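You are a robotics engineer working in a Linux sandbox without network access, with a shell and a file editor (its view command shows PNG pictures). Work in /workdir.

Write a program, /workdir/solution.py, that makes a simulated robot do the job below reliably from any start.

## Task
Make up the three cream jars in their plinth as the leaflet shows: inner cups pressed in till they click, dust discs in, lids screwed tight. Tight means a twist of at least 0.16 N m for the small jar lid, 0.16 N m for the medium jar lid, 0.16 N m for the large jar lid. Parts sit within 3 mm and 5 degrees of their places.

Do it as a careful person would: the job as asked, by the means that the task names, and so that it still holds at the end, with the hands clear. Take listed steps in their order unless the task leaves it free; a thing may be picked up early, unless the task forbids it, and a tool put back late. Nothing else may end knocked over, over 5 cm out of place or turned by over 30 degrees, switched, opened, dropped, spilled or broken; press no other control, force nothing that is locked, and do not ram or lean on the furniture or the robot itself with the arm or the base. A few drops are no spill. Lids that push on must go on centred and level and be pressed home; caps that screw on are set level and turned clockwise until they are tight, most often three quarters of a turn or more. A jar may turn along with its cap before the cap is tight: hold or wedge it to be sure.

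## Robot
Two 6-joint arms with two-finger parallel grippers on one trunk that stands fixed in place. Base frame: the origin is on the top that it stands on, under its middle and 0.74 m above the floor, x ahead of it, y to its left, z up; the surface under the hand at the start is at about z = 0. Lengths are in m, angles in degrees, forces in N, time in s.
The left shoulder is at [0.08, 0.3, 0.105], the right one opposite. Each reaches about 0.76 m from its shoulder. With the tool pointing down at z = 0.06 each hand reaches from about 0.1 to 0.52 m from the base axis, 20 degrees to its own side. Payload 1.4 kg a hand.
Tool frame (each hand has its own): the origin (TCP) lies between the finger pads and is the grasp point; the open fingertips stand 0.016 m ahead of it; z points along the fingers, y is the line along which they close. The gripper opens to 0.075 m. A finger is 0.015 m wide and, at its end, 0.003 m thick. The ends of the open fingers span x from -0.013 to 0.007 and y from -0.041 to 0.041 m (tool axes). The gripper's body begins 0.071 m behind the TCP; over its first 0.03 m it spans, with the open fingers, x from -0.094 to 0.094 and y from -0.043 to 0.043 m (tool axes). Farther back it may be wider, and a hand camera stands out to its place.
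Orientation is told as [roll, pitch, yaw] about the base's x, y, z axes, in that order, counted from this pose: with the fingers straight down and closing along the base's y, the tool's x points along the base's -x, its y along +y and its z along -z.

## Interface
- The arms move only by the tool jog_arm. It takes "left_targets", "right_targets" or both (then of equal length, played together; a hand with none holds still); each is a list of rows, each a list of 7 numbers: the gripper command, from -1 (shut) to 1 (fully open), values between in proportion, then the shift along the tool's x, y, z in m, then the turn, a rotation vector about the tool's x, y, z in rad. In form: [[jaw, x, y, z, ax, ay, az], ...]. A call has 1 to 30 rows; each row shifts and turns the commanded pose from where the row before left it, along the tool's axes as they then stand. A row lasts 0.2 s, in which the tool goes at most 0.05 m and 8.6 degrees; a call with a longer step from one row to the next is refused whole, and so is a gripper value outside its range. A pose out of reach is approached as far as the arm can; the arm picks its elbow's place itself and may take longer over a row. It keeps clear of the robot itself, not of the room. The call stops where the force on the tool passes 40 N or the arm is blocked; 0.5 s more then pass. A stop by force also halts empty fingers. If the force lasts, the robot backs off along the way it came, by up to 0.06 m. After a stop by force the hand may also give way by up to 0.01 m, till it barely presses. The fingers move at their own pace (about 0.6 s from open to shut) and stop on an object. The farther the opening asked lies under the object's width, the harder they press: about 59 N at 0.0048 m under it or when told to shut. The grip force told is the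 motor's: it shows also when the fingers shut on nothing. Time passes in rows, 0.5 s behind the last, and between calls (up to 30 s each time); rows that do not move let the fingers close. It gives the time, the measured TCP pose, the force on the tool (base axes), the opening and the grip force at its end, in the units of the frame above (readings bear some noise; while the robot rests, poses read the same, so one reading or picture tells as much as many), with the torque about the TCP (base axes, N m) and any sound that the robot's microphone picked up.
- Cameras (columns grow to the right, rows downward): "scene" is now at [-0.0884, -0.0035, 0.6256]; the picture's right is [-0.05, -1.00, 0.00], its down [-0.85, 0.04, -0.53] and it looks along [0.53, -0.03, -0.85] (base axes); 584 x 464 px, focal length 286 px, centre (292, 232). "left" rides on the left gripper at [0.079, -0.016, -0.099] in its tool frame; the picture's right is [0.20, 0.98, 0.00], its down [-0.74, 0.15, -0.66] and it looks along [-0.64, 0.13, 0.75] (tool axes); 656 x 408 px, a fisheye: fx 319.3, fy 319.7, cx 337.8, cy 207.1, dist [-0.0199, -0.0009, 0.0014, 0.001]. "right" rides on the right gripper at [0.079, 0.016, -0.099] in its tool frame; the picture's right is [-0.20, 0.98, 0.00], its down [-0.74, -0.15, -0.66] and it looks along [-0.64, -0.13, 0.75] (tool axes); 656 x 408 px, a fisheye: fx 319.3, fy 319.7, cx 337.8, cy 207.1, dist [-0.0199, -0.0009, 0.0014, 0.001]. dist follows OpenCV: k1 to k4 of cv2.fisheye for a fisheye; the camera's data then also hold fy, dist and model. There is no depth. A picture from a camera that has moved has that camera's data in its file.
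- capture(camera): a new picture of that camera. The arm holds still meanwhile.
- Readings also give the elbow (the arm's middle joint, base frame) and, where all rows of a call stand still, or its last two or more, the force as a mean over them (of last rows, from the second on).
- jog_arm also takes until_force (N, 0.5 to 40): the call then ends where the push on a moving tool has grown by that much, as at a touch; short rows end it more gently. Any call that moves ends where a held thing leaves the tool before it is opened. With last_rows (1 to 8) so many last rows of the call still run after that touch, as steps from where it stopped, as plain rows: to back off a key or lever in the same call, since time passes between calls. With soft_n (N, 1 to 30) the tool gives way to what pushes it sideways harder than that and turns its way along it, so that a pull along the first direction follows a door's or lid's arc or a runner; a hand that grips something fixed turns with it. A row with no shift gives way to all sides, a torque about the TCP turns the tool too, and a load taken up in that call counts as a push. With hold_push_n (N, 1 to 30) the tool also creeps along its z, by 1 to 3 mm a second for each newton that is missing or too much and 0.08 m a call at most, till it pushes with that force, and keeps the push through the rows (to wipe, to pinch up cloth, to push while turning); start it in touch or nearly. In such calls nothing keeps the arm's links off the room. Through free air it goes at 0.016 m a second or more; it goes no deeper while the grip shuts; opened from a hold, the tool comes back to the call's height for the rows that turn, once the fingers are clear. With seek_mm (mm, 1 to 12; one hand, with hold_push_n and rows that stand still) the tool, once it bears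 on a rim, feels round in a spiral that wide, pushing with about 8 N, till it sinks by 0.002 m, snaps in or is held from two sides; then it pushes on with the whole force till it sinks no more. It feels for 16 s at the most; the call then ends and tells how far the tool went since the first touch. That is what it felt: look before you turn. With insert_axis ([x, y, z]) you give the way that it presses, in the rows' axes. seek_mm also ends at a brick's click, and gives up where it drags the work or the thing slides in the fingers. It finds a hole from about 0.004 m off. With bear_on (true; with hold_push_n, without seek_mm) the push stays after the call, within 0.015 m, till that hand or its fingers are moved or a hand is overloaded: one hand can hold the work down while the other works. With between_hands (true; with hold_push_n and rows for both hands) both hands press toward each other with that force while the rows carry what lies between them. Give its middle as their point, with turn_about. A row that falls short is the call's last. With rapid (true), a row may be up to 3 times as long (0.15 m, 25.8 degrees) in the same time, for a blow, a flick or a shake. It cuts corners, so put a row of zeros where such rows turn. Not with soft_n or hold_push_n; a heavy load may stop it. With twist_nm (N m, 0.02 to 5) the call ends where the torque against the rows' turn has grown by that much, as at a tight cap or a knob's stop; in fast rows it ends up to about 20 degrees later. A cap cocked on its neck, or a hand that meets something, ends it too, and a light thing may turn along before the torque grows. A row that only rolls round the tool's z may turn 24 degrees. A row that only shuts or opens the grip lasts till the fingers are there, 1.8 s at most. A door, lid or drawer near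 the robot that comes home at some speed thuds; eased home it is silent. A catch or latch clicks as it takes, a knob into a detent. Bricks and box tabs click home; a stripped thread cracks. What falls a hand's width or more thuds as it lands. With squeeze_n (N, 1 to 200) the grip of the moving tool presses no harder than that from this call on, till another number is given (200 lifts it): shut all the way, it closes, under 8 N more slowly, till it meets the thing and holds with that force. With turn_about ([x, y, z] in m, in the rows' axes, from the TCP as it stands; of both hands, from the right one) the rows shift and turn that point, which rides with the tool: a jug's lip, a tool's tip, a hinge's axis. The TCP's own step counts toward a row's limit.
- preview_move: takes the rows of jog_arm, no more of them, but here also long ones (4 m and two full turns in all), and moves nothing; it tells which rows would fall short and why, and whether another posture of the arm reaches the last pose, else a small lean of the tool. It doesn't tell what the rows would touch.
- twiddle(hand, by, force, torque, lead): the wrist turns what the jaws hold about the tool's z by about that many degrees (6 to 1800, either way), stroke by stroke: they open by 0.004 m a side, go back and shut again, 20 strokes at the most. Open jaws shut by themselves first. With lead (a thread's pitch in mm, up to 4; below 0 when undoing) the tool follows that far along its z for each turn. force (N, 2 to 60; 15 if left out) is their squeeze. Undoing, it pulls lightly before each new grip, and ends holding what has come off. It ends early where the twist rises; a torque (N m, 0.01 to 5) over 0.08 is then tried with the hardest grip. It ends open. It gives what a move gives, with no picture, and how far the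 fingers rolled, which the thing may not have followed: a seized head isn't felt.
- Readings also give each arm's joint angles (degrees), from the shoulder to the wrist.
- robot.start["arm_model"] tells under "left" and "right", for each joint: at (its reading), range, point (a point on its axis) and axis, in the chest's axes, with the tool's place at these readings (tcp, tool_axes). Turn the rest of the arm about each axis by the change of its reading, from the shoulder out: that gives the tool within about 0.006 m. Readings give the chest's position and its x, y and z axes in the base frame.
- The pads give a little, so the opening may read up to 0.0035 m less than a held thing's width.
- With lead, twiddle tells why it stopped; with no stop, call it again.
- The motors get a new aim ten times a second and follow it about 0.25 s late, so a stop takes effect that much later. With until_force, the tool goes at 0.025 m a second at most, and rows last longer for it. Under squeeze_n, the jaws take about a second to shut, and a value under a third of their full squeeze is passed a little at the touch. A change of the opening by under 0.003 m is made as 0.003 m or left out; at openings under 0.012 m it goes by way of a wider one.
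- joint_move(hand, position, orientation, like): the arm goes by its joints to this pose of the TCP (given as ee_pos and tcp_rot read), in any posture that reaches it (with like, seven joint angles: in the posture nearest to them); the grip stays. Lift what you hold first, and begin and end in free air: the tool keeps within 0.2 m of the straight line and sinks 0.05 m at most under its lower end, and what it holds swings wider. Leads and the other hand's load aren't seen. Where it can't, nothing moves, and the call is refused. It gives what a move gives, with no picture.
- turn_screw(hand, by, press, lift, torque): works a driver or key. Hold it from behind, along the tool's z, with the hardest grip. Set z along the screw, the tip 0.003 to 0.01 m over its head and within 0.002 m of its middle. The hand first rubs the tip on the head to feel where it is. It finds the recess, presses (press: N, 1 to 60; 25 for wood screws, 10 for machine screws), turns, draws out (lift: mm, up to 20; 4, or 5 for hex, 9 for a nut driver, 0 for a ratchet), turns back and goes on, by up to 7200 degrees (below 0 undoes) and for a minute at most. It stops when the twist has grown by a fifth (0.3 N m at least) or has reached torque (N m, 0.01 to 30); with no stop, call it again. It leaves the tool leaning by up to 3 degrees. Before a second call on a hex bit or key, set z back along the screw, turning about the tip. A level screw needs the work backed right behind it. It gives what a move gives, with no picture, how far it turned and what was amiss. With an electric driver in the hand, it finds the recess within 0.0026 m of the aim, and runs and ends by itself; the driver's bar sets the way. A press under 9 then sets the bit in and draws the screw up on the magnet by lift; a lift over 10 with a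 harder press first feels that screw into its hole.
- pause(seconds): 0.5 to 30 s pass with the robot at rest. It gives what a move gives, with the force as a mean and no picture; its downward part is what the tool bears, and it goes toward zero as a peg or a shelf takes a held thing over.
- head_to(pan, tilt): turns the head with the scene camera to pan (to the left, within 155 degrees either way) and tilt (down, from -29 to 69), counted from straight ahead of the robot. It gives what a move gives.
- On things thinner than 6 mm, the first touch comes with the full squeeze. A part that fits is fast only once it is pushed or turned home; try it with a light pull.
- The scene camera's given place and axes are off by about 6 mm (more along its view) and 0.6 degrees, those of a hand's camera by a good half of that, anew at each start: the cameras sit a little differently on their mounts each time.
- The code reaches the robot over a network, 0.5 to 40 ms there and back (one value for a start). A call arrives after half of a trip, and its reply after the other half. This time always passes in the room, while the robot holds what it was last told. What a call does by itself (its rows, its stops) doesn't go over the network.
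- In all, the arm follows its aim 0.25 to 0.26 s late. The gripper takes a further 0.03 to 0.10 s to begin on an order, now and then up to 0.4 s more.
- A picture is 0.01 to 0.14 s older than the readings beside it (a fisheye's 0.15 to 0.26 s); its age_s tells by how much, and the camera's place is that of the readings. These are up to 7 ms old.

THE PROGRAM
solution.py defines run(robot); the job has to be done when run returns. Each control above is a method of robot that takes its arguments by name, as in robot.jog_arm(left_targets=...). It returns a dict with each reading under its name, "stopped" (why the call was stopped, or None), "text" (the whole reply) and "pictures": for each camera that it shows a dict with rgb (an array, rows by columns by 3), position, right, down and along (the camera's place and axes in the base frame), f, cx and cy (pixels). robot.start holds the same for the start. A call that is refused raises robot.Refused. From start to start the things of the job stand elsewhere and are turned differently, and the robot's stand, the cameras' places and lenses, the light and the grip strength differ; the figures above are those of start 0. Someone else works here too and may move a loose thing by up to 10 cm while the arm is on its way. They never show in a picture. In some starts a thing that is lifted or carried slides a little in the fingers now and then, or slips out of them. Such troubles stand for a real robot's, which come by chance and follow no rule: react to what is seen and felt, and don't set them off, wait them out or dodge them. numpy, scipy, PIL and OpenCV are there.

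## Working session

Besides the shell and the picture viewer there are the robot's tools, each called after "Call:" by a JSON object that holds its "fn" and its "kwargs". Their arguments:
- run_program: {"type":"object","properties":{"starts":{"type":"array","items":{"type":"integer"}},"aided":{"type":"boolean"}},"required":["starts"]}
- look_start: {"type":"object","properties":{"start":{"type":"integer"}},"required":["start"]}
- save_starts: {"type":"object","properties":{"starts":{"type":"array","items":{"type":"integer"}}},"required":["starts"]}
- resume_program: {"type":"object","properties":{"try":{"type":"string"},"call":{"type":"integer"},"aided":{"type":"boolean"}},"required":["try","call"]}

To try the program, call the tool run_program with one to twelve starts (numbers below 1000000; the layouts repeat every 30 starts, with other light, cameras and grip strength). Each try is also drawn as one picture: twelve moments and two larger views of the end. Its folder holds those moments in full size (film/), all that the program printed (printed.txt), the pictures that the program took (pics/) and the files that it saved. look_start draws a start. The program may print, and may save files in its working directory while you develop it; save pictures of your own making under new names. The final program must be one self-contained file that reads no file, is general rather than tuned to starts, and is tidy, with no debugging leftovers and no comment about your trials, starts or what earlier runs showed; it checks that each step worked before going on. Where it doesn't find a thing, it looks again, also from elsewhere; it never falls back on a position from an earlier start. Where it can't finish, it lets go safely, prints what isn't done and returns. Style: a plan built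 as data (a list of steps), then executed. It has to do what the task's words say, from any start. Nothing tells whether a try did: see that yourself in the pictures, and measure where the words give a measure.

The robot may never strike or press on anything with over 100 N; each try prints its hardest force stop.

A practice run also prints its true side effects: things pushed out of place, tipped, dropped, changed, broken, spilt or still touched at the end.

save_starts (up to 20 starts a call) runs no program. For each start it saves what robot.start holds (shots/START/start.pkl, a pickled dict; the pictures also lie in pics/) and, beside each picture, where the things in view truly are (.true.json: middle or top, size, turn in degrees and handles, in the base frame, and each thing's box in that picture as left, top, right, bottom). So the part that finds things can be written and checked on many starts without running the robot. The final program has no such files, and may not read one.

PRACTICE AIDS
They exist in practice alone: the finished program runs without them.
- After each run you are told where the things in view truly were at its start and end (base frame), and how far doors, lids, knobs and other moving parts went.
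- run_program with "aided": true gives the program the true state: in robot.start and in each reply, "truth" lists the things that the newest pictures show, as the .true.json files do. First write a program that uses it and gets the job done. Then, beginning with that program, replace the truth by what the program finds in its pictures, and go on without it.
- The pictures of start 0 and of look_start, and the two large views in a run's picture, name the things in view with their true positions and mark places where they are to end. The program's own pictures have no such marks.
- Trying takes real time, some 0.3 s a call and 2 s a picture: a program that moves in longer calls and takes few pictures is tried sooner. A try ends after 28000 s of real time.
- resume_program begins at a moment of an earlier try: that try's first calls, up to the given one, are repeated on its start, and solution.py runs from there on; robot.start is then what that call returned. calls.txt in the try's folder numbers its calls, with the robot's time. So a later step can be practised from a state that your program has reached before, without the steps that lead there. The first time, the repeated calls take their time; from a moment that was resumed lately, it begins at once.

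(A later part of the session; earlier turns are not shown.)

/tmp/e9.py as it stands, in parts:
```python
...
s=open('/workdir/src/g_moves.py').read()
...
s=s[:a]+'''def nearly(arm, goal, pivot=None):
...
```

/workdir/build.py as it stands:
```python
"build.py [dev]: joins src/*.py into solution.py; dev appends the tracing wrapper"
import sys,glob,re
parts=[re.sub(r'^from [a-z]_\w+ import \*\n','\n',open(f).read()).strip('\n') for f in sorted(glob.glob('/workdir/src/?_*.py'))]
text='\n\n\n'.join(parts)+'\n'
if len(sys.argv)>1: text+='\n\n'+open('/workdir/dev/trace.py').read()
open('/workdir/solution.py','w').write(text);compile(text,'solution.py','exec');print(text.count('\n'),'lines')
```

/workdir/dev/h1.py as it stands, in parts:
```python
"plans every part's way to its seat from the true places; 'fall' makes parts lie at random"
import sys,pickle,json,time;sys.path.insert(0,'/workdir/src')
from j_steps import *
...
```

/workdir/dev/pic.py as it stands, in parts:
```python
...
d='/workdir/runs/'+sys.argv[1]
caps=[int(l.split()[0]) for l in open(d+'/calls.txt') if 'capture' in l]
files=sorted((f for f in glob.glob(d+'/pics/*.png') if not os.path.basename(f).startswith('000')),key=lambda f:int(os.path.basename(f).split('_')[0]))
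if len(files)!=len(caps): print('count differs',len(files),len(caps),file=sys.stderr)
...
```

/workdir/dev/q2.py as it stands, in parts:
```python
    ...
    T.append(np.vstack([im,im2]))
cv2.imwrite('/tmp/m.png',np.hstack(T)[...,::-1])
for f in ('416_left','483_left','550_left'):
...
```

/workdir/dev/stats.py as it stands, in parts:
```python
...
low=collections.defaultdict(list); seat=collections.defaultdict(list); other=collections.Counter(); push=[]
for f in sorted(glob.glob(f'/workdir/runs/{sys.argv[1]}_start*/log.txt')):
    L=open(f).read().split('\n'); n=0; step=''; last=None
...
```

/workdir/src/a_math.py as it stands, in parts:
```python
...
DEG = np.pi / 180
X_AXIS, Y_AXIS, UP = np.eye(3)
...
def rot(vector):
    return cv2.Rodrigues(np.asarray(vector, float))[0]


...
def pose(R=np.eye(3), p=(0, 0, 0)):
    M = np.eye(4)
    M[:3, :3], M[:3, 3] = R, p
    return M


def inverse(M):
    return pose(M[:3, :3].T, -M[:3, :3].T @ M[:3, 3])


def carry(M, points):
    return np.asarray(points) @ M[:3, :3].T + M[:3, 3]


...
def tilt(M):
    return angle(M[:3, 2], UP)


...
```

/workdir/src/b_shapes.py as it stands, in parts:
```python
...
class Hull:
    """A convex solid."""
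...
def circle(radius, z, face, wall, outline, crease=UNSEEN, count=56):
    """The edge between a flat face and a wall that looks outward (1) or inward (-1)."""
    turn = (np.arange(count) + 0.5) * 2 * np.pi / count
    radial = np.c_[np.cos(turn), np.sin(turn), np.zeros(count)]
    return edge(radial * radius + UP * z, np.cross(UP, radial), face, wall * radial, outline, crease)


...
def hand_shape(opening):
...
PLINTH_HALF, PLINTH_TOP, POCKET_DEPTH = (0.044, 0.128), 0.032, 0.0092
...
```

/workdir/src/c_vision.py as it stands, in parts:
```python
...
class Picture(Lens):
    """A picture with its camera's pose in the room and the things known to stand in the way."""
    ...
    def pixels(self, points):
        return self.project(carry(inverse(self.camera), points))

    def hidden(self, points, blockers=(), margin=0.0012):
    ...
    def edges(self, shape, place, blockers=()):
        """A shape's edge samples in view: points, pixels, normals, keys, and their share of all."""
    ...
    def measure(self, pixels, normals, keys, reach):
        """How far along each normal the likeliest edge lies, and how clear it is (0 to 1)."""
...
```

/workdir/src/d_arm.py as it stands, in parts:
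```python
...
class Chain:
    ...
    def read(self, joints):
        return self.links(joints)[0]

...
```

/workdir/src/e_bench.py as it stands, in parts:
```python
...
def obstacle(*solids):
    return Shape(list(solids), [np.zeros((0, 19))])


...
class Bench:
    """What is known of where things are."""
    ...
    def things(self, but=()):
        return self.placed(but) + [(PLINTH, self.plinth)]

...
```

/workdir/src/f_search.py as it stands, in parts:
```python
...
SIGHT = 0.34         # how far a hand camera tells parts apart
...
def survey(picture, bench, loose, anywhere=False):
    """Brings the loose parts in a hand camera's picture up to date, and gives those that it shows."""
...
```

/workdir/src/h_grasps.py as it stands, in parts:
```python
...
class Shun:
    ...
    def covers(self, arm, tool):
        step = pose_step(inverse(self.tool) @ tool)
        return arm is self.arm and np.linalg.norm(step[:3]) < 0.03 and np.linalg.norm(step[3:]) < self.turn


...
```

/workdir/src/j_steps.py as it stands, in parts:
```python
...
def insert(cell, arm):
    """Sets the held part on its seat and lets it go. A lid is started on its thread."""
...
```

Call:
{"fn": "run_program", "kwargs": {"starts": [0,1,2,4,8,10,11,14,16,19,22,23], "aided": true}}

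```text
start 0: the program ran to its end; ended at 645 s after 433 calls; force stops 0; side effects: none; picture: runs/029_start0/film.png
truly, at the start (base frame, m): small outer jar middle [0.176, 0.179, 0.023], turned 132.0 degrees; small dust disc middle [0.277, -0.178, 0.016], turned -53.0 degrees; medium outer jar middle [0.437, 0.176, 0.03], turned -159.0 degrees; medium dust disc middle [0.456, 0.05, 0.016], turned -158.0 degrees; large outer jar middle [0.272, 0.302, 0.031], turned -157.0 degrees; large dust disc middle [0.45, -0.161, 0.016], turned -65.0 degrees; small inner cup middle [0.454, 0.246, 0.025], turned 109.0 degrees; small jar lid middle [0.195, -0.305, 0.018], turned -171.0 degrees; medium inner cup middle [0.17, -0.059, 0.02], turned -12.0 degrees; medium jar lid middle [0.335, -0.281, 0.021], turned -90.0 degrees; large inner cup middle [0.195, -0.127, 0.027], turned 0.0 degrees; large jar lid middle [0.43, -0.348, 0.019], turned 0.0 degrees; teal t-shirt middle [0.447, 0.518, 0.044], its own corners (two of the hem, then the upper outer ends) [[0.353, 0.509, 0.004], [0.457, 0.537, 0.002], [0.366, 0.389, 0.012], [0.378, 0.577, 0.001]], the middle of its top edge [0.557, 0.485, 0.004], 12% lying open; jar plinth middle [0.343, -0.005, 0.02], turned -90.0 degrees; kit board middle [0.345, -0.005, 0.004], turned -90.0 degrees; cream jar leaflet middle [0.612, 0.005, 0.133], turned -90.0 degrees
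truly, at the end (base frame, m): small outer jar middle [0.133, 0.135, 0.021], turned -51.0 degrees; small dust disc middle [0.34, 0.006, 0.03], turned -91.0 degrees; medium outer jar middle [0.427, 0.074, 0.033], turned -85.0 degrees; medium dust disc middle [0.359, -0.029, 0.04], turned 171.0 degrees; large outer jar middle [0.332, 0.22, 0.031], turned -172.0 degrees; large dust disc middle [0.37, -0.186, 0.016], turned -79.0 degrees; small inner cup middle [0.424, 0.217, 0.025], turned 55.0 degrees; small jar lid middle [0.195, -0.305, 0.018], turned -171.0 degrees; medium inner cup middle [0.177, -0.063, 0.02], turned 35.0 degrees; medium jar lid middle [0.372, -0.244, 0.021], turned 129.0 degrees; large inner cup middle [0.308, -0.162, 0.03], turned -26.0 degrees; large jar lid middle [0.449, -0.23, 0.021], turned -33.0 degrees; jar plinth middle [0.343, -0.005, 0.02], turned -90.0 degrees; kit board middle [0.345, -0.005, 0.004], turned -90.0 degrees; cream jar leaflet middle [0.612, 0.005, 0.133], turned -90.0 degrees; teal t-shirt middle [0.447, 0.518, 0.044], its own corners (two of the hem, then the upper outer ends) [[0.353, 0.509, 0.004], [0.457, 0.537, 0.002], [0.366, 0.389, 0.012], [0.378, 0.577, 0.001]], the middle of its top edge [0.557, 0.485, 0.004], 12% lying open
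calls 433 time 645 real 657

start 1: the program ran to its end; ended at 832 s after 608 calls; force stops 0; side effects: none; picture: runs/029_start1/film.png
truly, at the start (base frame, m): small outer jar middle [0.373, 0.349, 0.027], turned 10.0 degrees; small dust disc middle [0.235, -0.171, 0.016], turned 68.0 degrees; medium outer jar middle [0.453, 0.059, 0.03], turned 111.0 degrees; medium dust disc middle [0.331, -0.143, 0.016], turned 0.0 degrees; large outer jar middle [0.22, 0.341, 0.031], turned -80.0 degrees; large dust disc middle [0.442, -0.082, 0.016], turned -6.0 degrees; small inner cup middle [0.207, 0.122, 0.025], turned 144.0 degrees; small jar lid middle [0.197, -0.265, 0.019], turned 118.0 degrees; medium inner cup middle [0.088, -0.021, 0.02], turned 122.0 degrees; medium jar lid middle [0.336, -0.264, 0.021], turned 165.0 degrees; large inner cup middle [0.247, 0.035, 0.029], turned -105.0 degrees; large jar lid middle [0.458, -0.264, 0.021], turned 149.0 degrees; jar plinth middle [0.343, 0.045, 0.02], turned -90.0 degrees; cream jar leaflet middle [0.599, 0.107, 0.133], turned -89.0 degrees; kit board middle [0.345, 0.045, 0.004], turned -90.0 degrees; teal t-shirt middle [0.447, 0.568, 0.044], its own corners (two of the hem, then the upper outer ends) [[0.353, 0.559, 0.004], [0.457, 0.587, 0.002], [0.366, 0.439, 0.012], [0.378, 0.627, 0.001]], the middle of its top edge [0.557, 0.535, 0.004], 12% lying open
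truly, at the end (base frame, m): small outer jar middle [0.348, 0.129, 0.041], turned -1.0 degrees; small dust disc middle [0.269, -0.085, 0.016], turned -5.0 degrees; medium outer jar middle [0.348, 0.053, 0.044], turned 180.0 degrees; medium dust disc middle [0.443, 0.013, 0.016], turned -31.0 degrees; large outer jar middle [0.348, -0.031, 0.045], turned 90.0 degrees; large dust disc middle [0.427, -0.041, 0.016], turned 31.0 degrees; small inner cup middle [0.346, 0.093, 0.05], turned 104.0 degrees; small jar lid middle [0.264, -0.031, 0.021], turned 153.0 degrees; medium inner cup middle [0.213, 0.058, 0.028], turned -101.0 degrees; medium jar lid middle [0.25, 0.035, 0.021], turned -69.0 degrees; large inner cup middle [0.22, 0.103, 0.031], turned 9.0 degrees; large jar lid middle [0.383, -0.15, 0.021], turned -161.0 degrees; cream jar leaflet middle [0.599, 0.107, 0.133], turned -89.0 degrees; jar plinth middle [0.343, 0.045, 0.02], turned -90.0 degrees; kit board middle [0.345, 0.045, 0.004], turned -90.0 degrees
calls 608 time 832 real 950

start 2: the program ran to its end; ended at 674 s after 441 calls; force stops 0; side effects: none; picture: runs/029_start2/film.png
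truly, at the start (base frame, m): small outer jar middle [0.253, 0.264, 0.027], turned -1.0 degrees; small dust disc middle [0.143, -0.015, 0.008], turned 36.0 degrees; medium outer jar middle [0.453, 0.136, 0.03], turned -178.0 degrees; medium dust disc middle [0.449, -0.109, 0.016], turned 62.0 degrees; large outer jar middle [0.372, 0.316, 0.031], turned -61.0 degrees; large dust disc middle [0.361, -0.209, 0.016], turned -79.0 degrees; small inner cup middle [0.265, 0.12, 0.025], turned 69.0 degrees; small jar lid middle [0.196, -0.239, 0.018], turned 101.0 degrees; medium inner cup middle [0.251, -0.067, 0.028], turned 113.0 degrees; medium jar lid middle [0.521, -0.367, 0.013], turned -100.0 degrees; large inner cup middle [0.231, -0.139, 0.029], turned 103.0 degrees; large jar lid middle [0.387, -0.419, 0.013], turned 90.0 degrees; teal t-shirt middle [0.447, 0.518, 0.044], its own corners (two of the hem, then the upper outer ends) [[0.353, 0.509, 0.004], [0.457, 0.537, 0.002], [0.366, 0.389, 0.012], [0.378, 0.577, 0.001]], the middle of its top edge [0.557, 0.485, 0.004], 12% lying open; jar plinth middle [0.343, -0.005, 0.02], turned -90.0 degrees; kit board middle [0.345, -0.005, 0.004], turned -90.0 degrees; cream jar leaflet middle [0.603, -0.034, 0.133], turned -89.0 degrees
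truly, at the end (base frame, m): small outer jar middle [0.35, 0.083, 0.049], turned -35.0 degrees; small dust disc middle [0.256, 0.034, 0.016], turned -13.0 degrees; medium outer jar middle [0.348, 0.022, 0.054], turned -165.0 degrees; medium dust disc middle [0.421, -0.065, 0.016], turned 27.0 degrees; large outer jar middle [0.389, 0.168, 0.031], turned -77.0 degrees; large dust disc middle [0.351, -0.204, 0.016], turned -96.0 degrees; small inner cup middle [0.252, 0.095, 0.025], turned 70.0 degrees; small jar lid middle [0.285, -0.16, 0.029], turned 21.0 degrees; medium inner cup middle [0.269, -0.043, 0.027], turned -98.0 degrees; medium jar lid middle [0.457, -0.212, 0.021], turned -142.0 degrees; large inner cup middle [0.336, -0.083, 0.05], turned 39.0 degrees; large jar lid middle [0.35, -0.169, 0.028], turned 147.0 degrees; jar plinth middle [0.343, -0.005, 0.02], turned -90.0 degrees; kit board middle [0.345, -0.005, 0.004], turned -90.0 degrees; cream jar leaflet middle [0.603, -0.034, 0.133], turned -89.0 degrees; teal t-shirt middle [0.447, 0.518, 0.044], its own corners (two of the hem, then the upper outer ends) [[0.353, 0.509, 0.004], [0.457, 0.537, 0.002], [0.366, 0.389, 0.012], [0.378, 0.577, 0.001]], the middle of its top edge [0.557, 0.485, 0.004], 12% lying open
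calls 441 time 674 real 691

start 4: the program ran to its end; ended at 833 s after 601 calls; force stops 0; side effects: none; picture: runs/029_start4/film.png
truly, at the start (base frame, m): small outer jar middle [0.209, 0.188, 0.027], turned -79.0 degrees; small dust disc middle [0.232, -0.126, 0.016], turned -91.0 degrees; medium outer jar middle [0.455, 0.138, 0.03], turned 173.0 degrees; medium dust disc middle [0.443, -0.146, 0.016], turned 92.0 degrees; large outer jar middle [0.354, 0.23, 0.031], turned 62.0 degrees; large dust disc middle [0.467, -0.27, 0.016], turned -77.0 degrees; small inner cup middle [0.218, 0.091, 0.025], turned -62.0 degrees; small jar lid middle [0.192, -0.329, 0.018], turned -112.0 degrees; medium inner cup middle [0.19, -0.01, 0.024], turned 103.0 degrees; medium jar lid middle [0.348, -0.398, 0.019], turned 93.0 degrees; large inner cup middle [0.118, -0.116, 0.021], turned -118.0 degrees; large jar lid middle [0.429, -0.406, 0.018], turned -51.0 degrees; teal t-shirt middle [0.447, 0.468, 0.044], its own corners (two of the hem, then the upper outer ends) [[0.353, 0.459, 0.004], [0.457, 0.487, 0.002], [0.366, 0.339, 0.012], [0.378, 0.527, 0.001]], the middle of its top edge [0.557, 0.435, 0.004], 12% lying open; jar plinth middle [0.343, -0.055, 0.02], turned -90.0 degrees; kit board middle [0.345, -0.055, 0.004], turned -90.0 degrees; cream jar leaflet middle [0.62, 0.052, 0.133], turned -89.0 degrees
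truly, at the end (base frame, m): small outer jar middle [0.348, 0.029, 0.041], turned -91.0 degrees; small dust disc middle [0.253, -0.105, 0.016], turned -92.0 degrees; medium outer jar middle [0.348, -0.047, 0.044], turned 91.0 degrees; medium dust disc middle [0.427, -0.039, 0.016], turned -148.0 degrees; large outer jar middle [0.348, -0.131, 0.045], turned -90.0 degrees; large dust disc middle [0.412, -0.16, 0.016], turned 4.0 degrees; small inner cup middle [0.508, -0.003, 0.015], turned 176.0 degrees; small jar lid middle [0.088, 0.146, 0.021], turned -34.0 degrees; medium inner cup middle [0.152, -0.039, 0.02], turned 34.0 degrees; large inner cup middle [0.197, -0.072, 0.028], turned 61.0 degrees; cream jar leaflet middle [0.62, 0.052, 0.133], turned -89.0 degrees; jar plinth middle [0.343, -0.055, 0.02], turned -90.0 degrees; kit board middle [0.345, -0.055, 0.004], turned -90.0 degrees; teal t-shirt middle [0.447, 0.468, 0.044], its own corners (two of the hem, then the upper outer ends) [[0.353, 0.459, 0.004], [0.457, 0.487, 0.002], [0.366, 0.339, 0.012], [0.378, 0.527, 0.001]], the middle of its top edge [0.557, 0.435, 0.004], 12% lying open
calls 601 time 832 real 919

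start 8: the program ran to its end; ended at 773 s after 562 calls; force stops 0; side effects: none; picture: runs/029_start8/film.png
truly, at the start (base frame, m): small outer jar middle [0.161, 0.203, 0.027], turned 76.0 degrees; small dust disc middle [0.042, -0.095, 0.008], turned 150.0 degrees; medium outer jar middle [0.314, 0.194, 0.03], turned 145.0 degrees; medium dust disc middle [0.281, -0.193, 0.016], turned 0.0 degrees; large outer jar middle [0.332, 0.287, 0.031], turned 133.0 degrees; large dust disc middle [0.391, -0.143, 0.016], turned 134.0 degrees; small inner cup middle [0.213, 0.122, 0.025], turned -164.0 degrees; small jar lid middle [0.147, -0.254, 0.019], turned 54.0 degrees; medium inner cup middle [0.163, -0.009, 0.028], turned -135.0 degrees; medium jar lid middle [0.394, -0.243, 0.021], turned 13.0 degrees; large inner cup middle [0.138, -0.085, 0.025], turned -70.0 degrees; large jar lid middle [0.406, -0.336, 0.021], turned 45.0 degrees; teal t-shirt middle [0.397, 0.518, 0.044], its own corners (two of the hem, then the upper outer ends) [[0.303, 0.509, 0.004], [0.407, 0.537, 0.002], [0.316, 0.389, 0.012], [0.328, 0.577, 0.001]], the middle of its top edge [0.507, 0.485, 0.004], 12% lying open; cream jar leaflet middle [0.56, -0.014, 0.133], turned -89.0 degrees; jar plinth middle [0.293, -0.005, 0.02], turned -90.0 degrees; kit board middle [0.295, -0.005, 0.004], turned -90.0 degrees
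truly, at the end (base frame, m): small outer jar middle [0.297, 0.079, 0.041], turned 90.0 degrees; small dust disc middle [0.235, -0.009, 0.021], turned -160.0 degrees; medium outer jar middle [0.297, 0.003, 0.044], turned 90.0 degrees; medium dust disc middle [0.311, -0.183, 0.016], turned 9.0 degrees; large outer jar middle [0.297, -0.081, 0.045], turned 180.0 degrees; large dust disc middle [0.374, -0.125, 0.016], turned -147.0 degrees; small inner cup middle [0.218, 0.111, 0.023], turned 133.0 degrees; small jar lid middle [0.29, -0.159, 0.025], turned -169.0 degrees; medium inner cup middle [0.247, -0.012, 0.052], turned 139.0 degrees; medium jar lid middle [0.35, -0.172, 0.033], turned -5.0 degrees; large inner cup middle [0.19, -0.018, 0.029], turned -104.0 degrees; large jar lid middle [0.248, -0.226, 0.021], turned 84.0 degrees; jar plinth middle [0.293, -0.005, 0.02], turned -90.0 degrees; kit board middle [0.295, -0.005, 0.004], turned -90.0 degrees; cream jar leaflet middle [0.56, -0.014, 0.133], turned -89.0 degrees
calls 562 time 774 real 877

start 10: the program ran to its end; ended at 748 s after 583 calls; force stops 0; side effects: none; picture: runs/029_start10/film.png
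truly, at the start (base frame, m): small outer jar middle [0.201, 0.147, 0.027], turned 1.0 degrees; small dust disc middle [0.102, -0.118, 0.008], turned -89.0 degrees; medium outer jar middle [0.374, 0.206, 0.03], turned 47.0 degrees; medium dust disc middle [0.277, -0.224, 0.016], turned 165.0 degrees; large outer jar middle [0.255, 0.389, 0.023], turned 114.0 degrees; large dust disc middle [0.404, -0.169, 0.016], turned -69.0 degrees; small inner cup middle [0.199, 0.081, 0.025], turned -90.0 degrees; small jar lid middle [0.172, -0.309, 0.021], turned -161.0 degrees; medium inner cup middle [0.184, 0.019, 0.028], turned -26.0 degrees; medium jar lid middle [0.276, -0.329, 0.021], turned -77.0 degrees; large inner cup middle [-0.017, -0.121, 0.021], turned 23.0 degrees; large jar lid middle [0.419, -0.315, 0.021], turned 79.0 degrees; teal t-shirt middle [0.397, 0.518, 0.044], its own corners (two of the hem, then the upper outer ends) [[0.303, 0.509, 0.004], [0.407, 0.537, 0.002], [0.316, 0.389, 0.012], [0.328, 0.577, 0.001]], the middle of its top edge [0.507, 0.485, 0.004], 12% lying open; jar plinth middle [0.293, -0.005, 0.02], turned -90.0 degrees; cream jar leaflet middle [0.555, 0.005, 0.133], turned -89.0 degrees; kit board middle [0.295, -0.005, 0.004], turned -90.0 degrees
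truly, at the end (base frame, m): small outer jar middle [0.297, 0.078, 0.041], turned 90.0 degrees; small dust disc middle [0.19, -0.04, 0.016], turned -103.0 degrees; medium outer jar middle [0.297, 0.003, 0.044], turned 0.0 degrees; medium dust disc middle [0.24, 0.147, 0.016], turned -136.0 degrees; large outer jar middle [0.298, -0.082, 0.045], turned 0.0 degrees; large dust disc middle [0.294, -0.065, 0.078], turned -151.0 degrees; small inner cup middle [0.297, 0.078, 0.045], turned -85.0 degrees; small jar lid middle [0.219, -0.148, 0.021], turned -90.0 degrees; medium inner cup middle [0.297, 0.003, 0.047], turned -1.0 degrees; medium jar lid middle [0.622, -0.236, 0.025], turned 143.0 degrees; large inner cup middle [0.298, -0.082, 0.049], turned -118.0 degrees; large jar lid middle [0.402, -0.235, 0.021], turned 101.0 degrees; jar plinth middle [0.293, -0.005, 0.02], turned -90.0 degrees; kit board middle [0.295, -0.005, 0.004], turned -90.0 degrees; teal t-shirt middle [0.397, 0.518, 0.044], its own corners (two of the hem, then the upper outer ends) [[0.303, 0.509, 0.004], [0.407, 0.537, 0.002], [0.316, 0.389, 0.012], [0.328, 0.577, 0.001]], the middle of its top edge [0.507, 0.485, 0.004], 12% lying open; cream jar leaflet middle [0.555, 0.005, 0.133], turned -89.0 degrees
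calls 583 time 748 real 905

start 11: the program ran to its end; ended at 743 s after 544 calls; force stops 0; side effects: none; picture: runs/029_start11/film.png
truly, at the start (base frame, m): small outer jar middle [0.234, 0.33, 0.027], turned -144.0 degrees; small dust disc middle [0.239, -0.113, 0.016], turned -80.0 degrees; medium outer jar middle [0.45, 0.258, 0.03], turned -39.0 degrees; medium dust disc middle [0.468, -0.119, 0.016], turned 165.0 degrees; large outer jar middle [0.348, 0.303, 0.031], turned 81.0 degrees; large dust disc middle [0.359, -0.129, 0.016], turned 125.0 degrees; small inner cup middle [0.256, 0.194, 0.025], turned -28.0 degrees; small jar lid middle [0.193, -0.238, 0.018], turned -37.0 degrees; medium inner cup middle [0.245, 0.079, 0.028], turned 84.0 degrees; medium jar lid middle [0.434, -0.364, 0.013], turned -59.0 degrees; large inner cup middle [0.217, -0.011, 0.029], turned -19.0 degrees; large jar lid middle [0.483, -0.243, 0.021], turned 120.0 degrees; jar plinth middle [0.343, 0.045, 0.02], turned -90.0 degrees; kit board middle [0.345, 0.045, 0.004], turned -90.0 degrees; teal t-shirt middle [0.447, 0.568, 0.044], its own corners (two of the hem, then the upper outer ends) [[0.353, 0.559, 0.004], [0.457, 0.587, 0.002], [0.366, 0.439, 0.012], [0.378, 0.627, 0.001]], the middle of its top edge [0.557, 0.535, 0.004], 12% lying open; cream jar leaflet middle [0.613, 0.082, 0.133], turned -90.0 degrees
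truly, at the end (base frame, m): small outer jar middle [0.348, 0.129, 0.041], turned 179.0 degrees; small dust disc middle [0.305, 0.061, 0.04], turned -19.0 degrees; medium outer jar middle [0.347, 0.053, 0.044], turned -90.0 degrees; medium dust disc middle [0.493, 0.03, 0.013], turned 66.0 degrees; large outer jar middle [0.348, -0.031, 0.045], turned -89.0 degrees; large dust disc middle [0.331, -0.122, 0.016], turned -148.0 degrees; small inner cup middle [0.332, 0.246, 0.023], turned 0.0 degrees; small jar lid middle [0.196, -0.225, 0.018], turned -17.0 degrees; medium inner cup middle [0.179, 0.007, 0.018], turned 133.0 degrees; medium jar lid middle [0.445, -0.19, 0.021], turned -39.0 degrees; large inner cup middle [0.261, -0.053, 0.031], turned -78.0 degrees; large jar lid middle [0.384, -0.094, 0.033], turned 172.0 degrees; jar plinth middle [0.343, 0.045, 0.02], turned -90.0 degrees; kit board middle [0.345, 0.045, 0.004], turned -90.0 degrees; teal t-shirt middle [0.447, 0.568, 0.044], its own corners (two of the hem, then the upper outer ends) [[0.353, 0.559, 0.004], [0.457, 0.587, 0.002], [0.366, 0.439, 0.012], [0.378, 0.627, 0.001]], the middle of its top edge [0.557, 0.535, 0.004], 12% lying open; cream jar leaflet middle [0.613, 0.082, 0.133], turned -90.0 degrees
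calls 544 time 743 real 838

start 14: the program ran to its end; ended at 756 s after 537 calls; force stops 0; side effects: none; picture: runs/029_start14/film.png
truly, at the start (base frame, m): small outer jar middle [0.215, 0.369, 0.027], turned -70.0 degrees; small dust disc middle [0.235, 0.064, 0.016], turned 150.0 degrees; medium outer jar middle [0.437, 0.364, 0.03], turned 113.0 degrees; medium dust disc middle [0.454, 0.14, 0.016], turned -174.0 degrees; large outer jar middle [0.264, 0.459, 0.031], turned 139.0 degrees; large dust disc middle [0.393, -0.063, 0.016], turned 177.0 degrees; small inner cup middle [0.219, 0.239, 0.025], turned 33.0 degrees; small jar lid middle [0.234, -0.181, 0.021], turned -76.0 degrees; medium inner cup middle [0.137, 0.071, 0.02], turned 61.0 degrees; medium jar lid middle [0.322, -0.119, 0.021], turned -172.0 degrees; large inner cup middle [0.145, -0.096, 0.021], turned 157.0 degrees; large jar lid middle [0.455, -0.143, 0.021], turned 37.0 degrees; jar plinth middle [0.343, 0.145, 0.02], turned -90.0 degrees; kit board middle [0.345, 0.145, 0.004], turned -90.0 degrees; cream jar leaflet middle [0.608, 0.169, 0.133], turned -89.0 degrees; teal t-shirt middle [0.447, 0.668, 0.044], its own corners (two of the hem, then the upper outer ends) [[0.353, 0.659, 0.004], [0.457, 0.687, 0.002], [0.366, 0.539, 0.012], [0.378, 0.727, 0.001]], the middle of its top edge [0.557, 0.635, 0.004], 12% lying open
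truly, at the end (base frame, m): small outer jar middle [0.348, 0.229, 0.041], turned 179.0 degrees; small dust disc middle [0.344, 0.194, 0.04], turned 150.0 degrees; medium outer jar middle [0.348, 0.153, 0.044], turned 0.0 degrees; medium dust disc middle [0.412, 0.16, 0.016], turned 123.0 degrees; large outer jar middle [0.347, 0.069, 0.045], turned 90.0 degrees; large dust disc middle [0.335, 0.07, 0.067], turned -10.0 degrees; small inner cup middle [0.17, 0.259, 0.017], turned 116.0 degrees; small jar lid middle [0.352, 0.119, 0.066], turned -90.0 degrees; medium inner cup middle [0.278, 0.251, 0.026], turned 2.0 degrees; medium jar lid middle [0.424, -0.006, 0.021], turned 3.0 degrees; large inner cup middle [0.277, 0.134, 0.031], turned -100.0 degrees; large jar lid middle [0.43, -0.094, 0.021], turned 95.0 degrees; jar plinth middle [0.343, 0.145, 0.02], turned -90.0 degrees; kit board middle [0.345, 0.145, 0.004], turned -90.0 degrees; cream jar leaflet middle [0.608, 0.169, 0.133], turned -89.0 degrees
calls 537 time 756 real 834

start 16: the program ran to its end; ended at 842 s after 618 calls; force stops 0; side effects: none; picture: runs/029_start16/film.png
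truly, at the start (base frame, m): small outer jar middle [0.23, 0.195, 0.027], turned 131.0 degrees; small dust disc middle [0.264, -0.257, 0.016], turned 101.0 degrees; medium outer jar middle [0.44, -0.029, 0.03], turned -43.0 degrees; medium dust disc middle [0.45, -0.166, 0.016], turned 129.0 degrees; large outer jar middle [0.381, 0.274, 0.031], turned 64.0 degrees; large dust disc middle [0.437, -0.244, 0.016], turned 85.0 degrees; small inner cup middle [0.445, 0.199, 0.025], turned -177.0 degrees; small jar lid middle [0.233, -0.399, 0.018], turned -124.0 degrees; medium inner cup middle [0.186, -0.119, 0.023], turned 174.0 degrees; medium jar lid middle [0.357, -0.457, 0.013], turned 71.0 degrees; large inner cup middle [0.191, -0.244, 0.026], turned -57.0 degrees; large jar lid middle [0.337, -0.339, 0.021], turned -35.0 degrees; teal t-shirt middle [0.447, 0.468, 0.044], its own corners (two of the hem, then the upper outer ends) [[0.353, 0.459, 0.004], [0.457, 0.487, 0.002], [0.366, 0.339, 0.012], [0.378, 0.527, 0.001]], the middle of its top edge [0.557, 0.435, 0.004], 12% lying open; jar plinth middle [0.343, -0.055, 0.02], turned -90.0 degrees; kit board middle [0.345, -0.055, 0.004], turned -90.0 degrees; cream jar leaflet middle [0.605, -0.055, 0.133], turned -90.0 degrees
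truly, at the end (base frame, m): small outer jar middle [0.348, 0.029, 0.041], turned 179.0 degrees; small dust disc middle [0.276, -0.066, 0.016], turned 48.0 degrees; medium outer jar middle [0.348, -0.047, 0.044], turned -89.0 degrees; medium dust disc middle [0.407, -0.047, 0.016], turned 175.0 degrees; large outer jar middle [0.348, -0.131, 0.045], turned -90.0 degrees; large dust disc middle [0.436, -0.198, 0.016], turned -39.0 degrees; small inner cup middle [0.337, 0.102, 0.023], turned 175.0 degrees; small jar lid middle [0.249, -0.314, 0.021], turned -75.0 degrees; medium inner cup middle [0.24, -0.025, 0.027], turned -30.0 degrees; medium jar lid middle [0.349, -0.273, 0.021], turned 158.0 degrees; large inner cup middle [0.184, -0.226, 0.025], turned -87.0 degrees; large jar lid middle [0.326, -0.329, 0.021], turned -44.0 degrees; jar plinth middle [0.343, -0.055, 0.02], turned -90.0 degrees; kit board middle [0.345, -0.055, 0.004], turned -90.0 degrees; cream jar leaflet middle [0.605, -0.055, 0.133], turned -90.0 degrees; teal t-shirt middle [0.447, 0.468, 0.044], its own corners (two of the hem, then the upper outer ends) [[0.353, 0.459, 0.004], [0.457, 0.487, 0.002], [0.366, 0.339, 0.012], [0.378, 0.527, 0.001]], the middle of its top edge [0.557, 0.435, 0.004], 12% lying open
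calls 618 time 842 real 968

start 19: the program ran to its end; ended at 632 s after 430 calls; force stops 0; side effects: none; picture: runs/029_start19/film.png
truly, at the start (base frame, m): small outer jar middle [0.219, 0.366, 0.027], turned -33.0 degrees; small dust disc middle [0.267, 0.02, 0.016], turned -97.0 degrees; medium outer jar middle [0.444, 0.341, 0.03], turned -157.0 degrees; medium dust disc middle [0.439, 0.046, 0.016], turned -129.0 degrees; large outer jar middle [0.31, 0.419, 0.031], turned -120.0 degrees; large dust disc middle [0.333, -0.03, 0.016], turned -99.0 degrees; small inner cup middle [0.166, 0.218, 0.014], turned -92.0 degrees; small jar lid middle [0.295, -0.116, 0.021], turned 60.0 degrees; medium inner cup middle [0.249, 0.155, 0.028], turned -90.0 degrees; medium jar lid middle [0.35, -0.201, 0.018], turned -41.0 degrees; large inner cup middle [0.178, 0.108, 0.021], turned -5.0 degrees; large jar lid middle [0.456, -0.199, 0.019], turned 77.0 degrees; jar plinth middle [0.343, 0.145, 0.02], turned -90.0 degrees; kit board middle [0.345, 0.145, 0.004], turned -90.0 degrees; cream jar leaflet middle [0.615, 0.119, 0.133], turned -92.0 degrees; teal t-shirt middle [0.447, 0.668, 0.044], its own corners (two of the hem, then the upper outer ends) [[0.353, 0.659, 0.004], [0.457, 0.687, 0.002], [0.366, 0.539, 0.012], [0.378, 0.727, 0.001]], the middle of its top edge [0.557, 0.635, 0.004], 12% lying open
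truly, at the end (base frame, m): small outer jar middle [0.292, 0.303, 0.027], turned -125.0 degrees; small dust disc middle [0.326, 0.269, 0.04], turned -95.0 degrees; medium outer jar middle [0.376, 0.309, 0.03], turned -151.0 degrees; medium dust disc middle [0.432, 0.015, 0.016], turned 16.0 degrees; large outer jar middle [0.345, 0.103, 0.068], turned -172.0 degrees; large dust disc middle [0.281, -0.022, 0.016], turned -60.0 degrees; small inner cup middle [0.35, 0.228, 0.036], turned -152.0 degrees; small jar lid middle [0.309, -0.18, 0.021], turned -148.0 degrees; medium inner cup middle [0.413, 0.126, 0.027], turned -85.0 degrees; medium jar lid middle [0.387, -0.061, 0.021], turned -58.0 degrees; large inner cup middle [0.349, 0.152, 0.045], turned 9.0 degrees; large jar lid middle [0.436, -0.159, 0.021], turned 103.0 degrees; jar plinth middle [0.343, 0.145, 0.02], turned -90.0 degrees; kit board middle [0.345, 0.145, 0.004], turned -90.0 degrees; cream jar leaflet middle [0.615, 0.119, 0.133], turned -92.0 degrees
calls 430 time 632 real 672

start 22: the program ran to its end; ended at 722 s after 518 calls; force stops 0; side effects: none; picture: runs/029_start22/film.png
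truly, at the start (base frame, m): small outer jar middle [0.218, 0.109, 0.027], turned -155.0 degrees; small dust disc middle [0.097, -0.062, 0.008], turned 167.0 degrees; medium outer jar middle [0.45, 0.151, 0.03], turned -12.0 degrees; medium dust disc middle [0.385, -0.229, 0.016], turned -86.0 degrees; large outer jar middle [0.267, 0.225, 0.031], turned -176.0 degrees; large dust disc middle [0.445, -0.066, 0.016], turned -12.0 degrees; small inner cup middle [0.392, 0.273, 0.025], turned 89.0 degrees; small jar lid middle [0.308, -0.325, 0.021], turned -108.0 degrees; medium inner cup middle [0.162, -0.029, 0.018], turned -95.0 degrees; medium jar lid middle [0.499, -0.344, 0.018], turned -174.0 degrees; large inner cup middle [0.258, -0.181, 0.029], turned -14.0 degrees; large jar lid middle [0.336, -0.436, 0.013], turned 26.0 degrees; teal t-shirt middle [0.447, 0.468, 0.044], its own corners (two of the hem, then the upper outer ends) [[0.353, 0.459, 0.004], [0.457, 0.487, 0.002], [0.366, 0.339, 0.012], [0.378, 0.527, 0.001]], the middle of its top edge [0.557, 0.435, 0.004], 12% lying open; jar plinth middle [0.343, -0.055, 0.02], turned -90.0 degrees; kit board middle [0.345, -0.055, 0.004], turned -90.0 degrees; cream jar leaflet middle [0.601, -0.086, 0.133], turned -89.0 degrees
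truly, at the end (base frame, m): small outer jar middle [0.348, 0.029, 0.041], turned -90.0 degrees; small dust disc middle [0.281, 0.041, 0.016], turned -48.0 degrees; medium outer jar middle [0.349, -0.047, 0.044], turned 0.0 degrees; medium dust disc middle [0.488, -0.172, 0.008], turned -81.0 degrees; large outer jar middle [0.349, -0.132, 0.045], turned -180.0 degrees; large dust disc middle [0.427, -0.065, 0.016], turned 18.0 degrees; small inner cup middle [0.337, 0.241, 0.025], turned 83.0 degrees; small jar lid middle [0.031, -0.127, 0.021], turned -158.0 degrees; medium inner cup middle [0.157, -0.071, 0.019], turned 179.0 degrees; medium jar lid middle [0.42, -0.138, 0.021], turned -105.0 degrees; large inner cup middle [0.109, -0.172, 0.023], turned -138.0 degrees; large jar lid middle [0.358, -0.274, 0.021], turned -147.0 degrees; jar plinth middle [0.343, -0.055, 0.02], turned -90.0 degrees; kit board middle [0.345, -0.055, 0.004], turned -90.0 degrees; teal t-shirt middle [0.447, 0.468, 0.044], its own corners (two of the hem, then the upper outer ends) [[0.353, 0.459, 0.004], [0.457, 0.487, 0.002], [0.366, 0.339, 0.012], [0.378, 0.527, 0.001]], the middle of its top edge [0.557, 0.435, 0.004], 12% lying open; cream jar leaflet middle [0.601, -0.086, 0.133], turned -89.0 degrees
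calls 518 time 722 real 811

start 23: the program ran to its end; ended at 764 s after 556 calls; force stops 0; side effects: none; picture: runs/029_start23/film.png
truly, at the start (base frame, m): small outer jar middle [0.288, 0.301, 0.023], turned 63.0 degrees; small dust disc middle [0.198, -0.216, 0.013], turned 119.0 degrees; medium outer jar middle [0.412, 0.13, 0.03], turned -110.0 degrees; medium dust disc middle [0.429, -0.079, 0.016], turned 86.0 degrees; large outer jar middle [0.191, 0.178, 0.029], turned -88.0 degrees; large dust disc middle [0.419, -0.245, 0.016], turned 54.0 degrees; small inner cup middle [0.251, 0.07, 0.025], turned -5.0 degrees; small jar lid middle [0.259, -0.369, 0.021], turned 82.0 degrees; medium inner cup middle [0.121, -0.081, 0.02], turned 61.0 degrees; medium jar lid middle [0.326, -0.29, 0.021], turned -177.0 degrees; large inner cup middle [0.212, -0.027, 0.029], turned -46.0 degrees; large jar lid middle [0.392, -0.478, 0.013], turned -117.0 degrees; teal t-shirt middle [0.447, 0.468, 0.044], its own corners (two of the hem, then the upper outer ends) [[0.353, 0.459, 0.004], [0.457, 0.487, 0.002], [0.366, 0.339, 0.012], [0.378, 0.527, 0.001]], the middle of its top edge [0.557, 0.435, 0.004], 12% lying open; jar plinth middle [0.343, -0.055, 0.02], turned -90.0 degrees; kit board middle [0.345, -0.055, 0.004], turned -90.0 degrees; cream jar leaflet middle [0.614, -0.076, 0.133], turned -90.0 degrees
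truly, at the end (base frame, m): small outer jar middle [0.348, 0.029, 0.041], turned 0.0 degrees; small dust disc middle [0.283, -0.04, 0.019], turned -163.0 degrees; medium outer jar middle [0.348, -0.047, 0.044], turned -180.0 degrees; medium dust disc middle [0.268, -0.056, 0.019], turned 81.0 degrees; large outer jar middle [0.347, -0.131, 0.045], turned 180.0 degrees; large dust disc middle [0.375, -0.196, 0.028], turned 18.0 degrees; small inner cup middle [0.255, 0.017, 0.023], turned 12.0 degrees; small jar lid middle [0.264, -0.347, 0.021], turned -165.0 degrees; medium inner cup middle [0.305, -0.068, 0.057], turned 25.0 degrees; medium jar lid middle [0.312, -0.285, 0.021], turned -128.0 degrees; large inner cup middle [0.179, -0.29, 0.023], turned 152.0 degrees; large jar lid middle [0.403, -0.338, 0.021], turned 174.0 degrees; jar plinth middle [0.343, -0.055, 0.02], turned -90.0 degrees; kit board middle [0.345, -0.055, 0.004], turned -90.0 degrees; teal t-shirt middle [0.447, 0.468, 0.044], its own corners (two of the hem, then the upper outer ends) [[0.353, 0.459, 0.004], [0.457, 0.487, 0.002], [0.366, 0.339, 0.012], [0.378, 0.527, 0.001]], the middle of its top edge [0.557, 0.435, 0.004], 12% lying open; cream jar leaflet middle [0.614, -0.076, 0.133], turned -90.0 degrees
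calls 556 time 764 real 832
```

```bash
cd /workdir; ls runs/029_start0 | head; python3 build.py; grep -h "DROPPED\|GATHER\|MODE" runs/029_start*/log.txt | cut -d' ' -f3- | awk '{$1=$1};1' | cut -c1-130 | sed 's/DROPPED //; s/outer //; s/inner //; s/dust //; s/jar lid/lid/' | sort -k2,2 -s | awk '{print}' | python3 -c "
import sys,re,collections
H=collections.defaultdict(list)
for l in sys.stdin:
    m=re.match(r'(\w+) (\w+) \[(.*?)\] TRUE \[(.*?)\] t([\d.]+)',l)
    if m:
        a=[float(x) for x in m[3].split()];b=[float(x) for x in m[4].split()]
        H[m[2]].append((round(float(m[5])),round(((a[0]-b[0])**2+(a[1]-b[1])**2)**.5),round(b[2])))
    elif 'MODE' not in l: print(l.strip())
for k,v in H.items(): print(k,len(v),' '.join('%d/%d/%d'%x for x in sorted(v)))
"
```

```text
calls.txt
film
film.png
log.txt
pics
printed.txt
solution.py
states.pkl
2248 lines
GATHER TROUBLE small lid it is out of reach
GATHER TROUBLE large disc it slipped out of the fingers
cup 33 0/2/25 0/15/25 0/20/28 0/33/17 0/36/20 0/47/25 0/57/20 2/23/52 13/19/25 36/75/28 43/14/57 43/22/37 67/18/50 85/23/23 85/34/23 85/49/36 85/134/15 86/36/26 86/40/27 86/40/27 86/58/23 86/86/30 86/88/23 86/122/27 86/161/18 87/51/31 87/52/31 87/101/31 87/224/23 87/239/23 91/83/25 101/79/50 103/54/50
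disc 35 0/10/16 0/12/78 0/14/16 0/16/30 0/18/16 0/18/40 0/26/16 0/28/16 0/30/16 0/30/16 0/32/16 0/34/16 0/49/16 0/52/16 0/52/40 0/68/40 0/72/16 0/77/16 0/78/16 0/102/16 0/169/16 2/11/17 24/137/13 26/12/20 39/32/21 52/25/28 59/26/29 142/50/20 149/12/40 149/15/16 155/52/16 159/24/16 159/28/16 177/17/68 180/101/8
jar 9 0/5/54 0/19/27 0/32/31 0/37/31 0/41/30 48/24/68 89/10/49 90/33/33 90/93/21
lid 35 0/5/21 0/9/21 0/16/21 0/17/21 0/18/21 0/19/21 0/21/21 0/22/21 0/23/21 0/23/21 0/26/21 0/29/21 0/36/21 0/92/21 8/3/24 17/35/28 29/28/33 40/13/66 90/30/33 90/72/29 90/289/21 90/306/21 90/345/25 162/75/18 166/72/25 171/78/25 172/75/25 180/35/21 180/45/21 180/71/21 180/75/21 180/85/21 180/89/21 180/104/21 180/197/21
```

```bash
cd /workdir && cat > dev/states.py <<'E'
"loads the states that the dev build saved: states(run) -> list; scene_of(state) -> bench, picture"
import os; os.environ['OMP_NUM_THREADS']='1'; os.environ['OPENBLAS_NUM_THREADS']='1'
import sys,glob,json,pickle,time
sys.path.insert(0,'/workdir/src')
from j_steps import *
import j_steps
from PIL import Image
cv2.setNumThreads(1)
np.set_printoptions(precision=1,suppress=True,linewidth=200)
KEY={p.name:k for k,p in Bench().parts.items()}
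def states(run):
    d='/workdir/runs/'+run; out=[]
    caps=[int(l.split()[0]) for l in open(d+'/calls.txt') if 'capture' in l]
    files=sorted((f for f in glob.glob(d+'/pics/*.png') if not os.path.basename(f).startswith('000')),key=lambda f:int(os.path.basename(f).split('_')[0]))
    with open(d+'/states.pkl','rb') as f:
        while True:
            try: s=pickle.load(f)
            except Exception: break
            s['run']=run; s['file']=files[max(i for i,c in enumerate(caps) if c<=s['n'])]; out.append(s)
    return out
def load(f):
    d=json.load(open(f[:-4]+'.json')); d['rgb']=np.array(Image.open(f).convert('RGB')); return d
_B=Bench()
def scene_of(s):
    b=_B; b.plinth,b.board=s['plinth'],s['board']
    b.leaflet=(obstacle(Hull(s['leaflet'][0])),s['leaflet'][1])
    for k,(pose_,sure,home,trace) in s['parts'].items():
        p=b.parts[k]; p.pose,p.sure,p.home,p.trace=pose_,sure,home,trace
    pic=Picture(load(s['file']),s['camera'])
    if s['side']!='scene':
        pic.blockers=[(hand_shape(round(s['opening'],3)),s['tool'])]
        if s['held']: pic.blockers.append((b.parts[s['held'][0]].shape,s['tool']@s['held'][1]))
    return b,pic
def true_at(s,name):
    "true centre in the room's frame"
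    t=s['truth']['jar plinth']; P=pose(rot(UP*(t['yaw']+90)*DEG),(*t['centre'][:2],PLINTH_TOP))
    return carry(s['plinth']@inverse(P),np.array(s['truth'][name]['centre']))
def crop(pic,at,fits=(),half=50,k=3,text='',bench=None,part=None):
    c=np.int32(pic.pixels(at)); big=np.pad(np.uint8(pic.rgb),((200,200),(200,200),(0,0)))
    c=c.clip(-100,pic.size+100)
    im=cv2.resize(big[c[1]+200-half:c[1]+200+half,c[0]+200-half:c[0]+200+half],None,fx=k,fy=k,interpolation=cv2.INTER_CUBIC)
    for shape,place in fits:
        _,pix,nrm,keys,_=pic.edges(shape,place,bench.things([part]) if bench else ())
        if len(pix)==0: continue
        off,clear=pic.measure(pix,nrm,keys,1.5)
        for p,o,cl in zip(pix,off,clear):
            v=float(cl*np.exp(-.5*(o/.7)**2)); cv2.circle(im,tuple(np.int32((p+.5-c+half)*k*8)),10,(255*(1-v),255*v,0),-1,cv2.LINE_AA,3)
    for i,l in enumerate(text.split('\n')): cv2.putText(im,l,(2,11+12*i),0,.4,(0,0,0),3); cv2.putText(im,l,(2,11+12*i),0,.4,(0,255,255),1)
    return im
def sheet(tiles,cols,path='/tmp/m.png'):
    tiles=list(tiles); tiles+= [tiles[0]*0]*(-len(tiles)%cols)
    cv2.imwrite(path,np.vstack([np.hstack(tiles[i:i+cols]) for i in range(0,len(tiles),cols)])[...,::-1])
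E
cat > dev/v1.py <<'E'
"v1.py [kind]: the hand camera's survey on the dropped parts of batch 029"
exec(open('/workdir/dev/states.py').read())
from multiprocessing import Pool
import collections
def one(s):
    name=s['tag'][5:]; b,pic=scene_of(s); part=b.parts[KEY[name]]
    if name not in s['shown']: return None
    at=true_at(s,name); tt=s['truth'][name]['tilt']
    if not pic.covers(pic.pixels(at),25) or pic.hidden(at[None],(),0.008)[0] or np.linalg.norm(at-pic.camera[:3,3])>SIGHT-0.02: return None
    t0=time.time(); part.pose,part.sure=None,False
    survey(pic,b,[part],True); dt=time.time()-t0
    if part.pose is None: return s['run'],s['n'],name,tt,'miss',None,None,dt,None
    err=np.linalg.norm(part.middle-at); tl=tilt(part.pose)/DEG
    return s['run'],s['n'],name,tt,'ok' if err<0.005 and abs(tl-tt)<12 else 'false' if err>0.025 else 'pose',err*1e3,tl,dt,part.pose
S=[s for r in sorted(glob.glob('/workdir/runs/029_*')) for s in states(os.path.basename(r)) if s['tag'].startswith('drop') and (len(sys.argv)<2 or sys.argv[1] in s['tag'].split()[-1])]
if __name__=='__main__':
    with Pool(2) as P: R=[r for r in P.map(one,S,4) if r]
    pickle.dump(R,open('/tmp/v1.pkl','wb'))
    C=collections.defaultdict(collections.Counter); G=collections.defaultdict(list)
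    for r in R:
        cls='up' if r[3]<20 else 'lean' if r[3]<75 else 'side' if r[3]<110 else 'down'
        C[r[2].split()[-1],cls][r[4]]+=1; G[r[0][9:],r[2].split()[0][0]+r[2].split()[-1],round(r[3])].append(r[4][0]+('%.0f'%r[6] if r[4]=='pose' else ''))
    for k in sorted(C): print(k,dict(C[k]))
    print('; '.join('%s %s t%d %s'%(*k,','.join(v)) for k,v in G.items() if set(v)!={'o'}))
    print('total',collections.Counter(r[4] for r in R),'time %.2f'%np.mean([r[7] for r in R]))
E
time python3 dev/v1.py
```

```text
('cup', 'lean') {'miss': 9, 'ok': 2, 'pose': 1}
('cup', 'side') {'ok': 32, 'pose': 3, 'miss': 21, 'false': 2}
('cup', 'up') {'ok': 21, 'pose': 1, 'miss': 3}
('disc', 'down') {'pose': 16, 'miss': 4, 'ok': 2}
('disc', 'lean') {'ok': 13, 'pose': 2}
('disc', 'up') {'ok': 63, 'pose': 1}
('jar', 'lean') {'miss': 3}
('jar', 'side') {'ok': 9}
('jar', 'up') {'ok': 14}
('lid', 'down') {'pose': 26, 'ok': 3, 'miss': 6}
('lid', 'lean') {'miss': 5}
('lid', 'side') {'ok': 10, 'pose': 1}
('lid', 'up') {'ok': 46, 'miss': 1}
0 llid t180 p1,p2,p1; 0 ldisc t159 p18,p20,p18; 0 lcup t87 o,o,p93; 0 mlid t180 p2,p3,p2; 1 lcup t87 m,m,o; 1 scup t67 m,m,m; 1 slid t180 p1,p2,p7; 1 mlid t180 p3,o,p1; 11 mcup t86 m,m,m; 11 slid t162 p16,p18,p18; 11 ldisc t59 o,p33,o; 11 sdisc t0 p47,o,o; 11 llid t29 m,m; 11 lcup t87 m,m; 14 slid t40 m,m,m; 14 lcup t86 o,m,o; 14 ldisc t177 p4,m; 14 mcup t86 o,f,m; 14 scup t0 p10,o,o; 14 sdisc t149 p32,p33,p32; 16 mcup t86 o,m,o; 16 ldisc t159 p18,m,o; 16 mdisc t155 o,p20,p24; 16 lcup t13 o,o,m; 16 scup t85 o,m,o; 19 scup t85 o,p85,o; 19 lcup t101 m,m,f; 19 slid t180 p2,p1,p2; 19 ljar t48 m,m,m; 2 lcup t103 o,m,o; 2 llid t17 o,m,o; 22 mcup t91 m,m,m; 22 mlid t180 p2,p2,p1; 22 llid t172 o,p5,o; 22 slid t90 o,p90; 22 sdisc t149 m,p23,p28; 22 mdisc t180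 p4,p4; 22 lcup t87 m,m,o; 23 mdisc t142 m,p5,p35; 23 llid t180 p2,p2; 23 slid t180 m,p1,p2; 23 lcup t87 p95,o,o; 23 mcup t43 m,m,m; 4 lcup t36 o,o,p22; 4 scup t85 o,m; 8 sdisc t39 o,p14,o; 8 scup t86 o,o,m; 8 llid t171 m,m,p8; 8 lcup t43 m,m,m; 8 slid t166 m,m,m; 8 mcup t2 m,m
total Counter({'ok': 215, 'miss': 52, 'pose': 51, 'false': 2}) time 1.27
real	3m29.959s
user	6m35.151s
sys	0m8.448s
```

```bash
cd /workdir && cat > dev/v2.py <<'E'
"v2.py kind lo hi [result] [skip]: crops of the cases of v1 with true tilt in lo..hi"
exec(open('/workdir/dev/states.py').read())
R=pickle.load(open('/tmp/v1.pkl','rb')); kind,lo,hi=sys.argv[1],float(sys.argv[2]),float(sys.argv[3])
want=sys.argv[4].split(',') if len(sys.argv)>4 and sys.argv[4]!='all' else None; step=int(sys.argv[5]) if len(sys.argv)>5 else 1
S={}; T=[]
for r in [r for r in R if r[2].endswith(kind) and lo<=r[3]<=hi and (not want or r[4] in want)][::step][:24]:
    if r[0] not in S: S[r[0]]={s['n']:s for s in states(r[0])}
    s=S[r[0]][r[1]]; b,pic=scene_of(s); p=b.parts[KEY[r[2]]]
    T.append(crop(pic,true_at(s,r[2]),[(p.shape,r[8])] if r[8] is not None and os.environ.get('FIT') else [],58,2,f"{r[0][9:]}/{r[1]} {r[2][0]} t{r[3]:.0f} {r[4]}",b,p))
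sheet(T,6)
E
python3 dev/v2.py lid 150 180 all 2 && cp /tmp/m.png /tmp/m1.png && python3 dev/v2.py lid 0 10 all 3 && python3 -c "
import cv2,numpy as np
cv2.imwrite('/tmp/m.png',np.vstack([cv2.imread('/tmp/m1.png'),cv2.imread('/tmp/m.png')[:464]]))"
```

```text
(no output)
```

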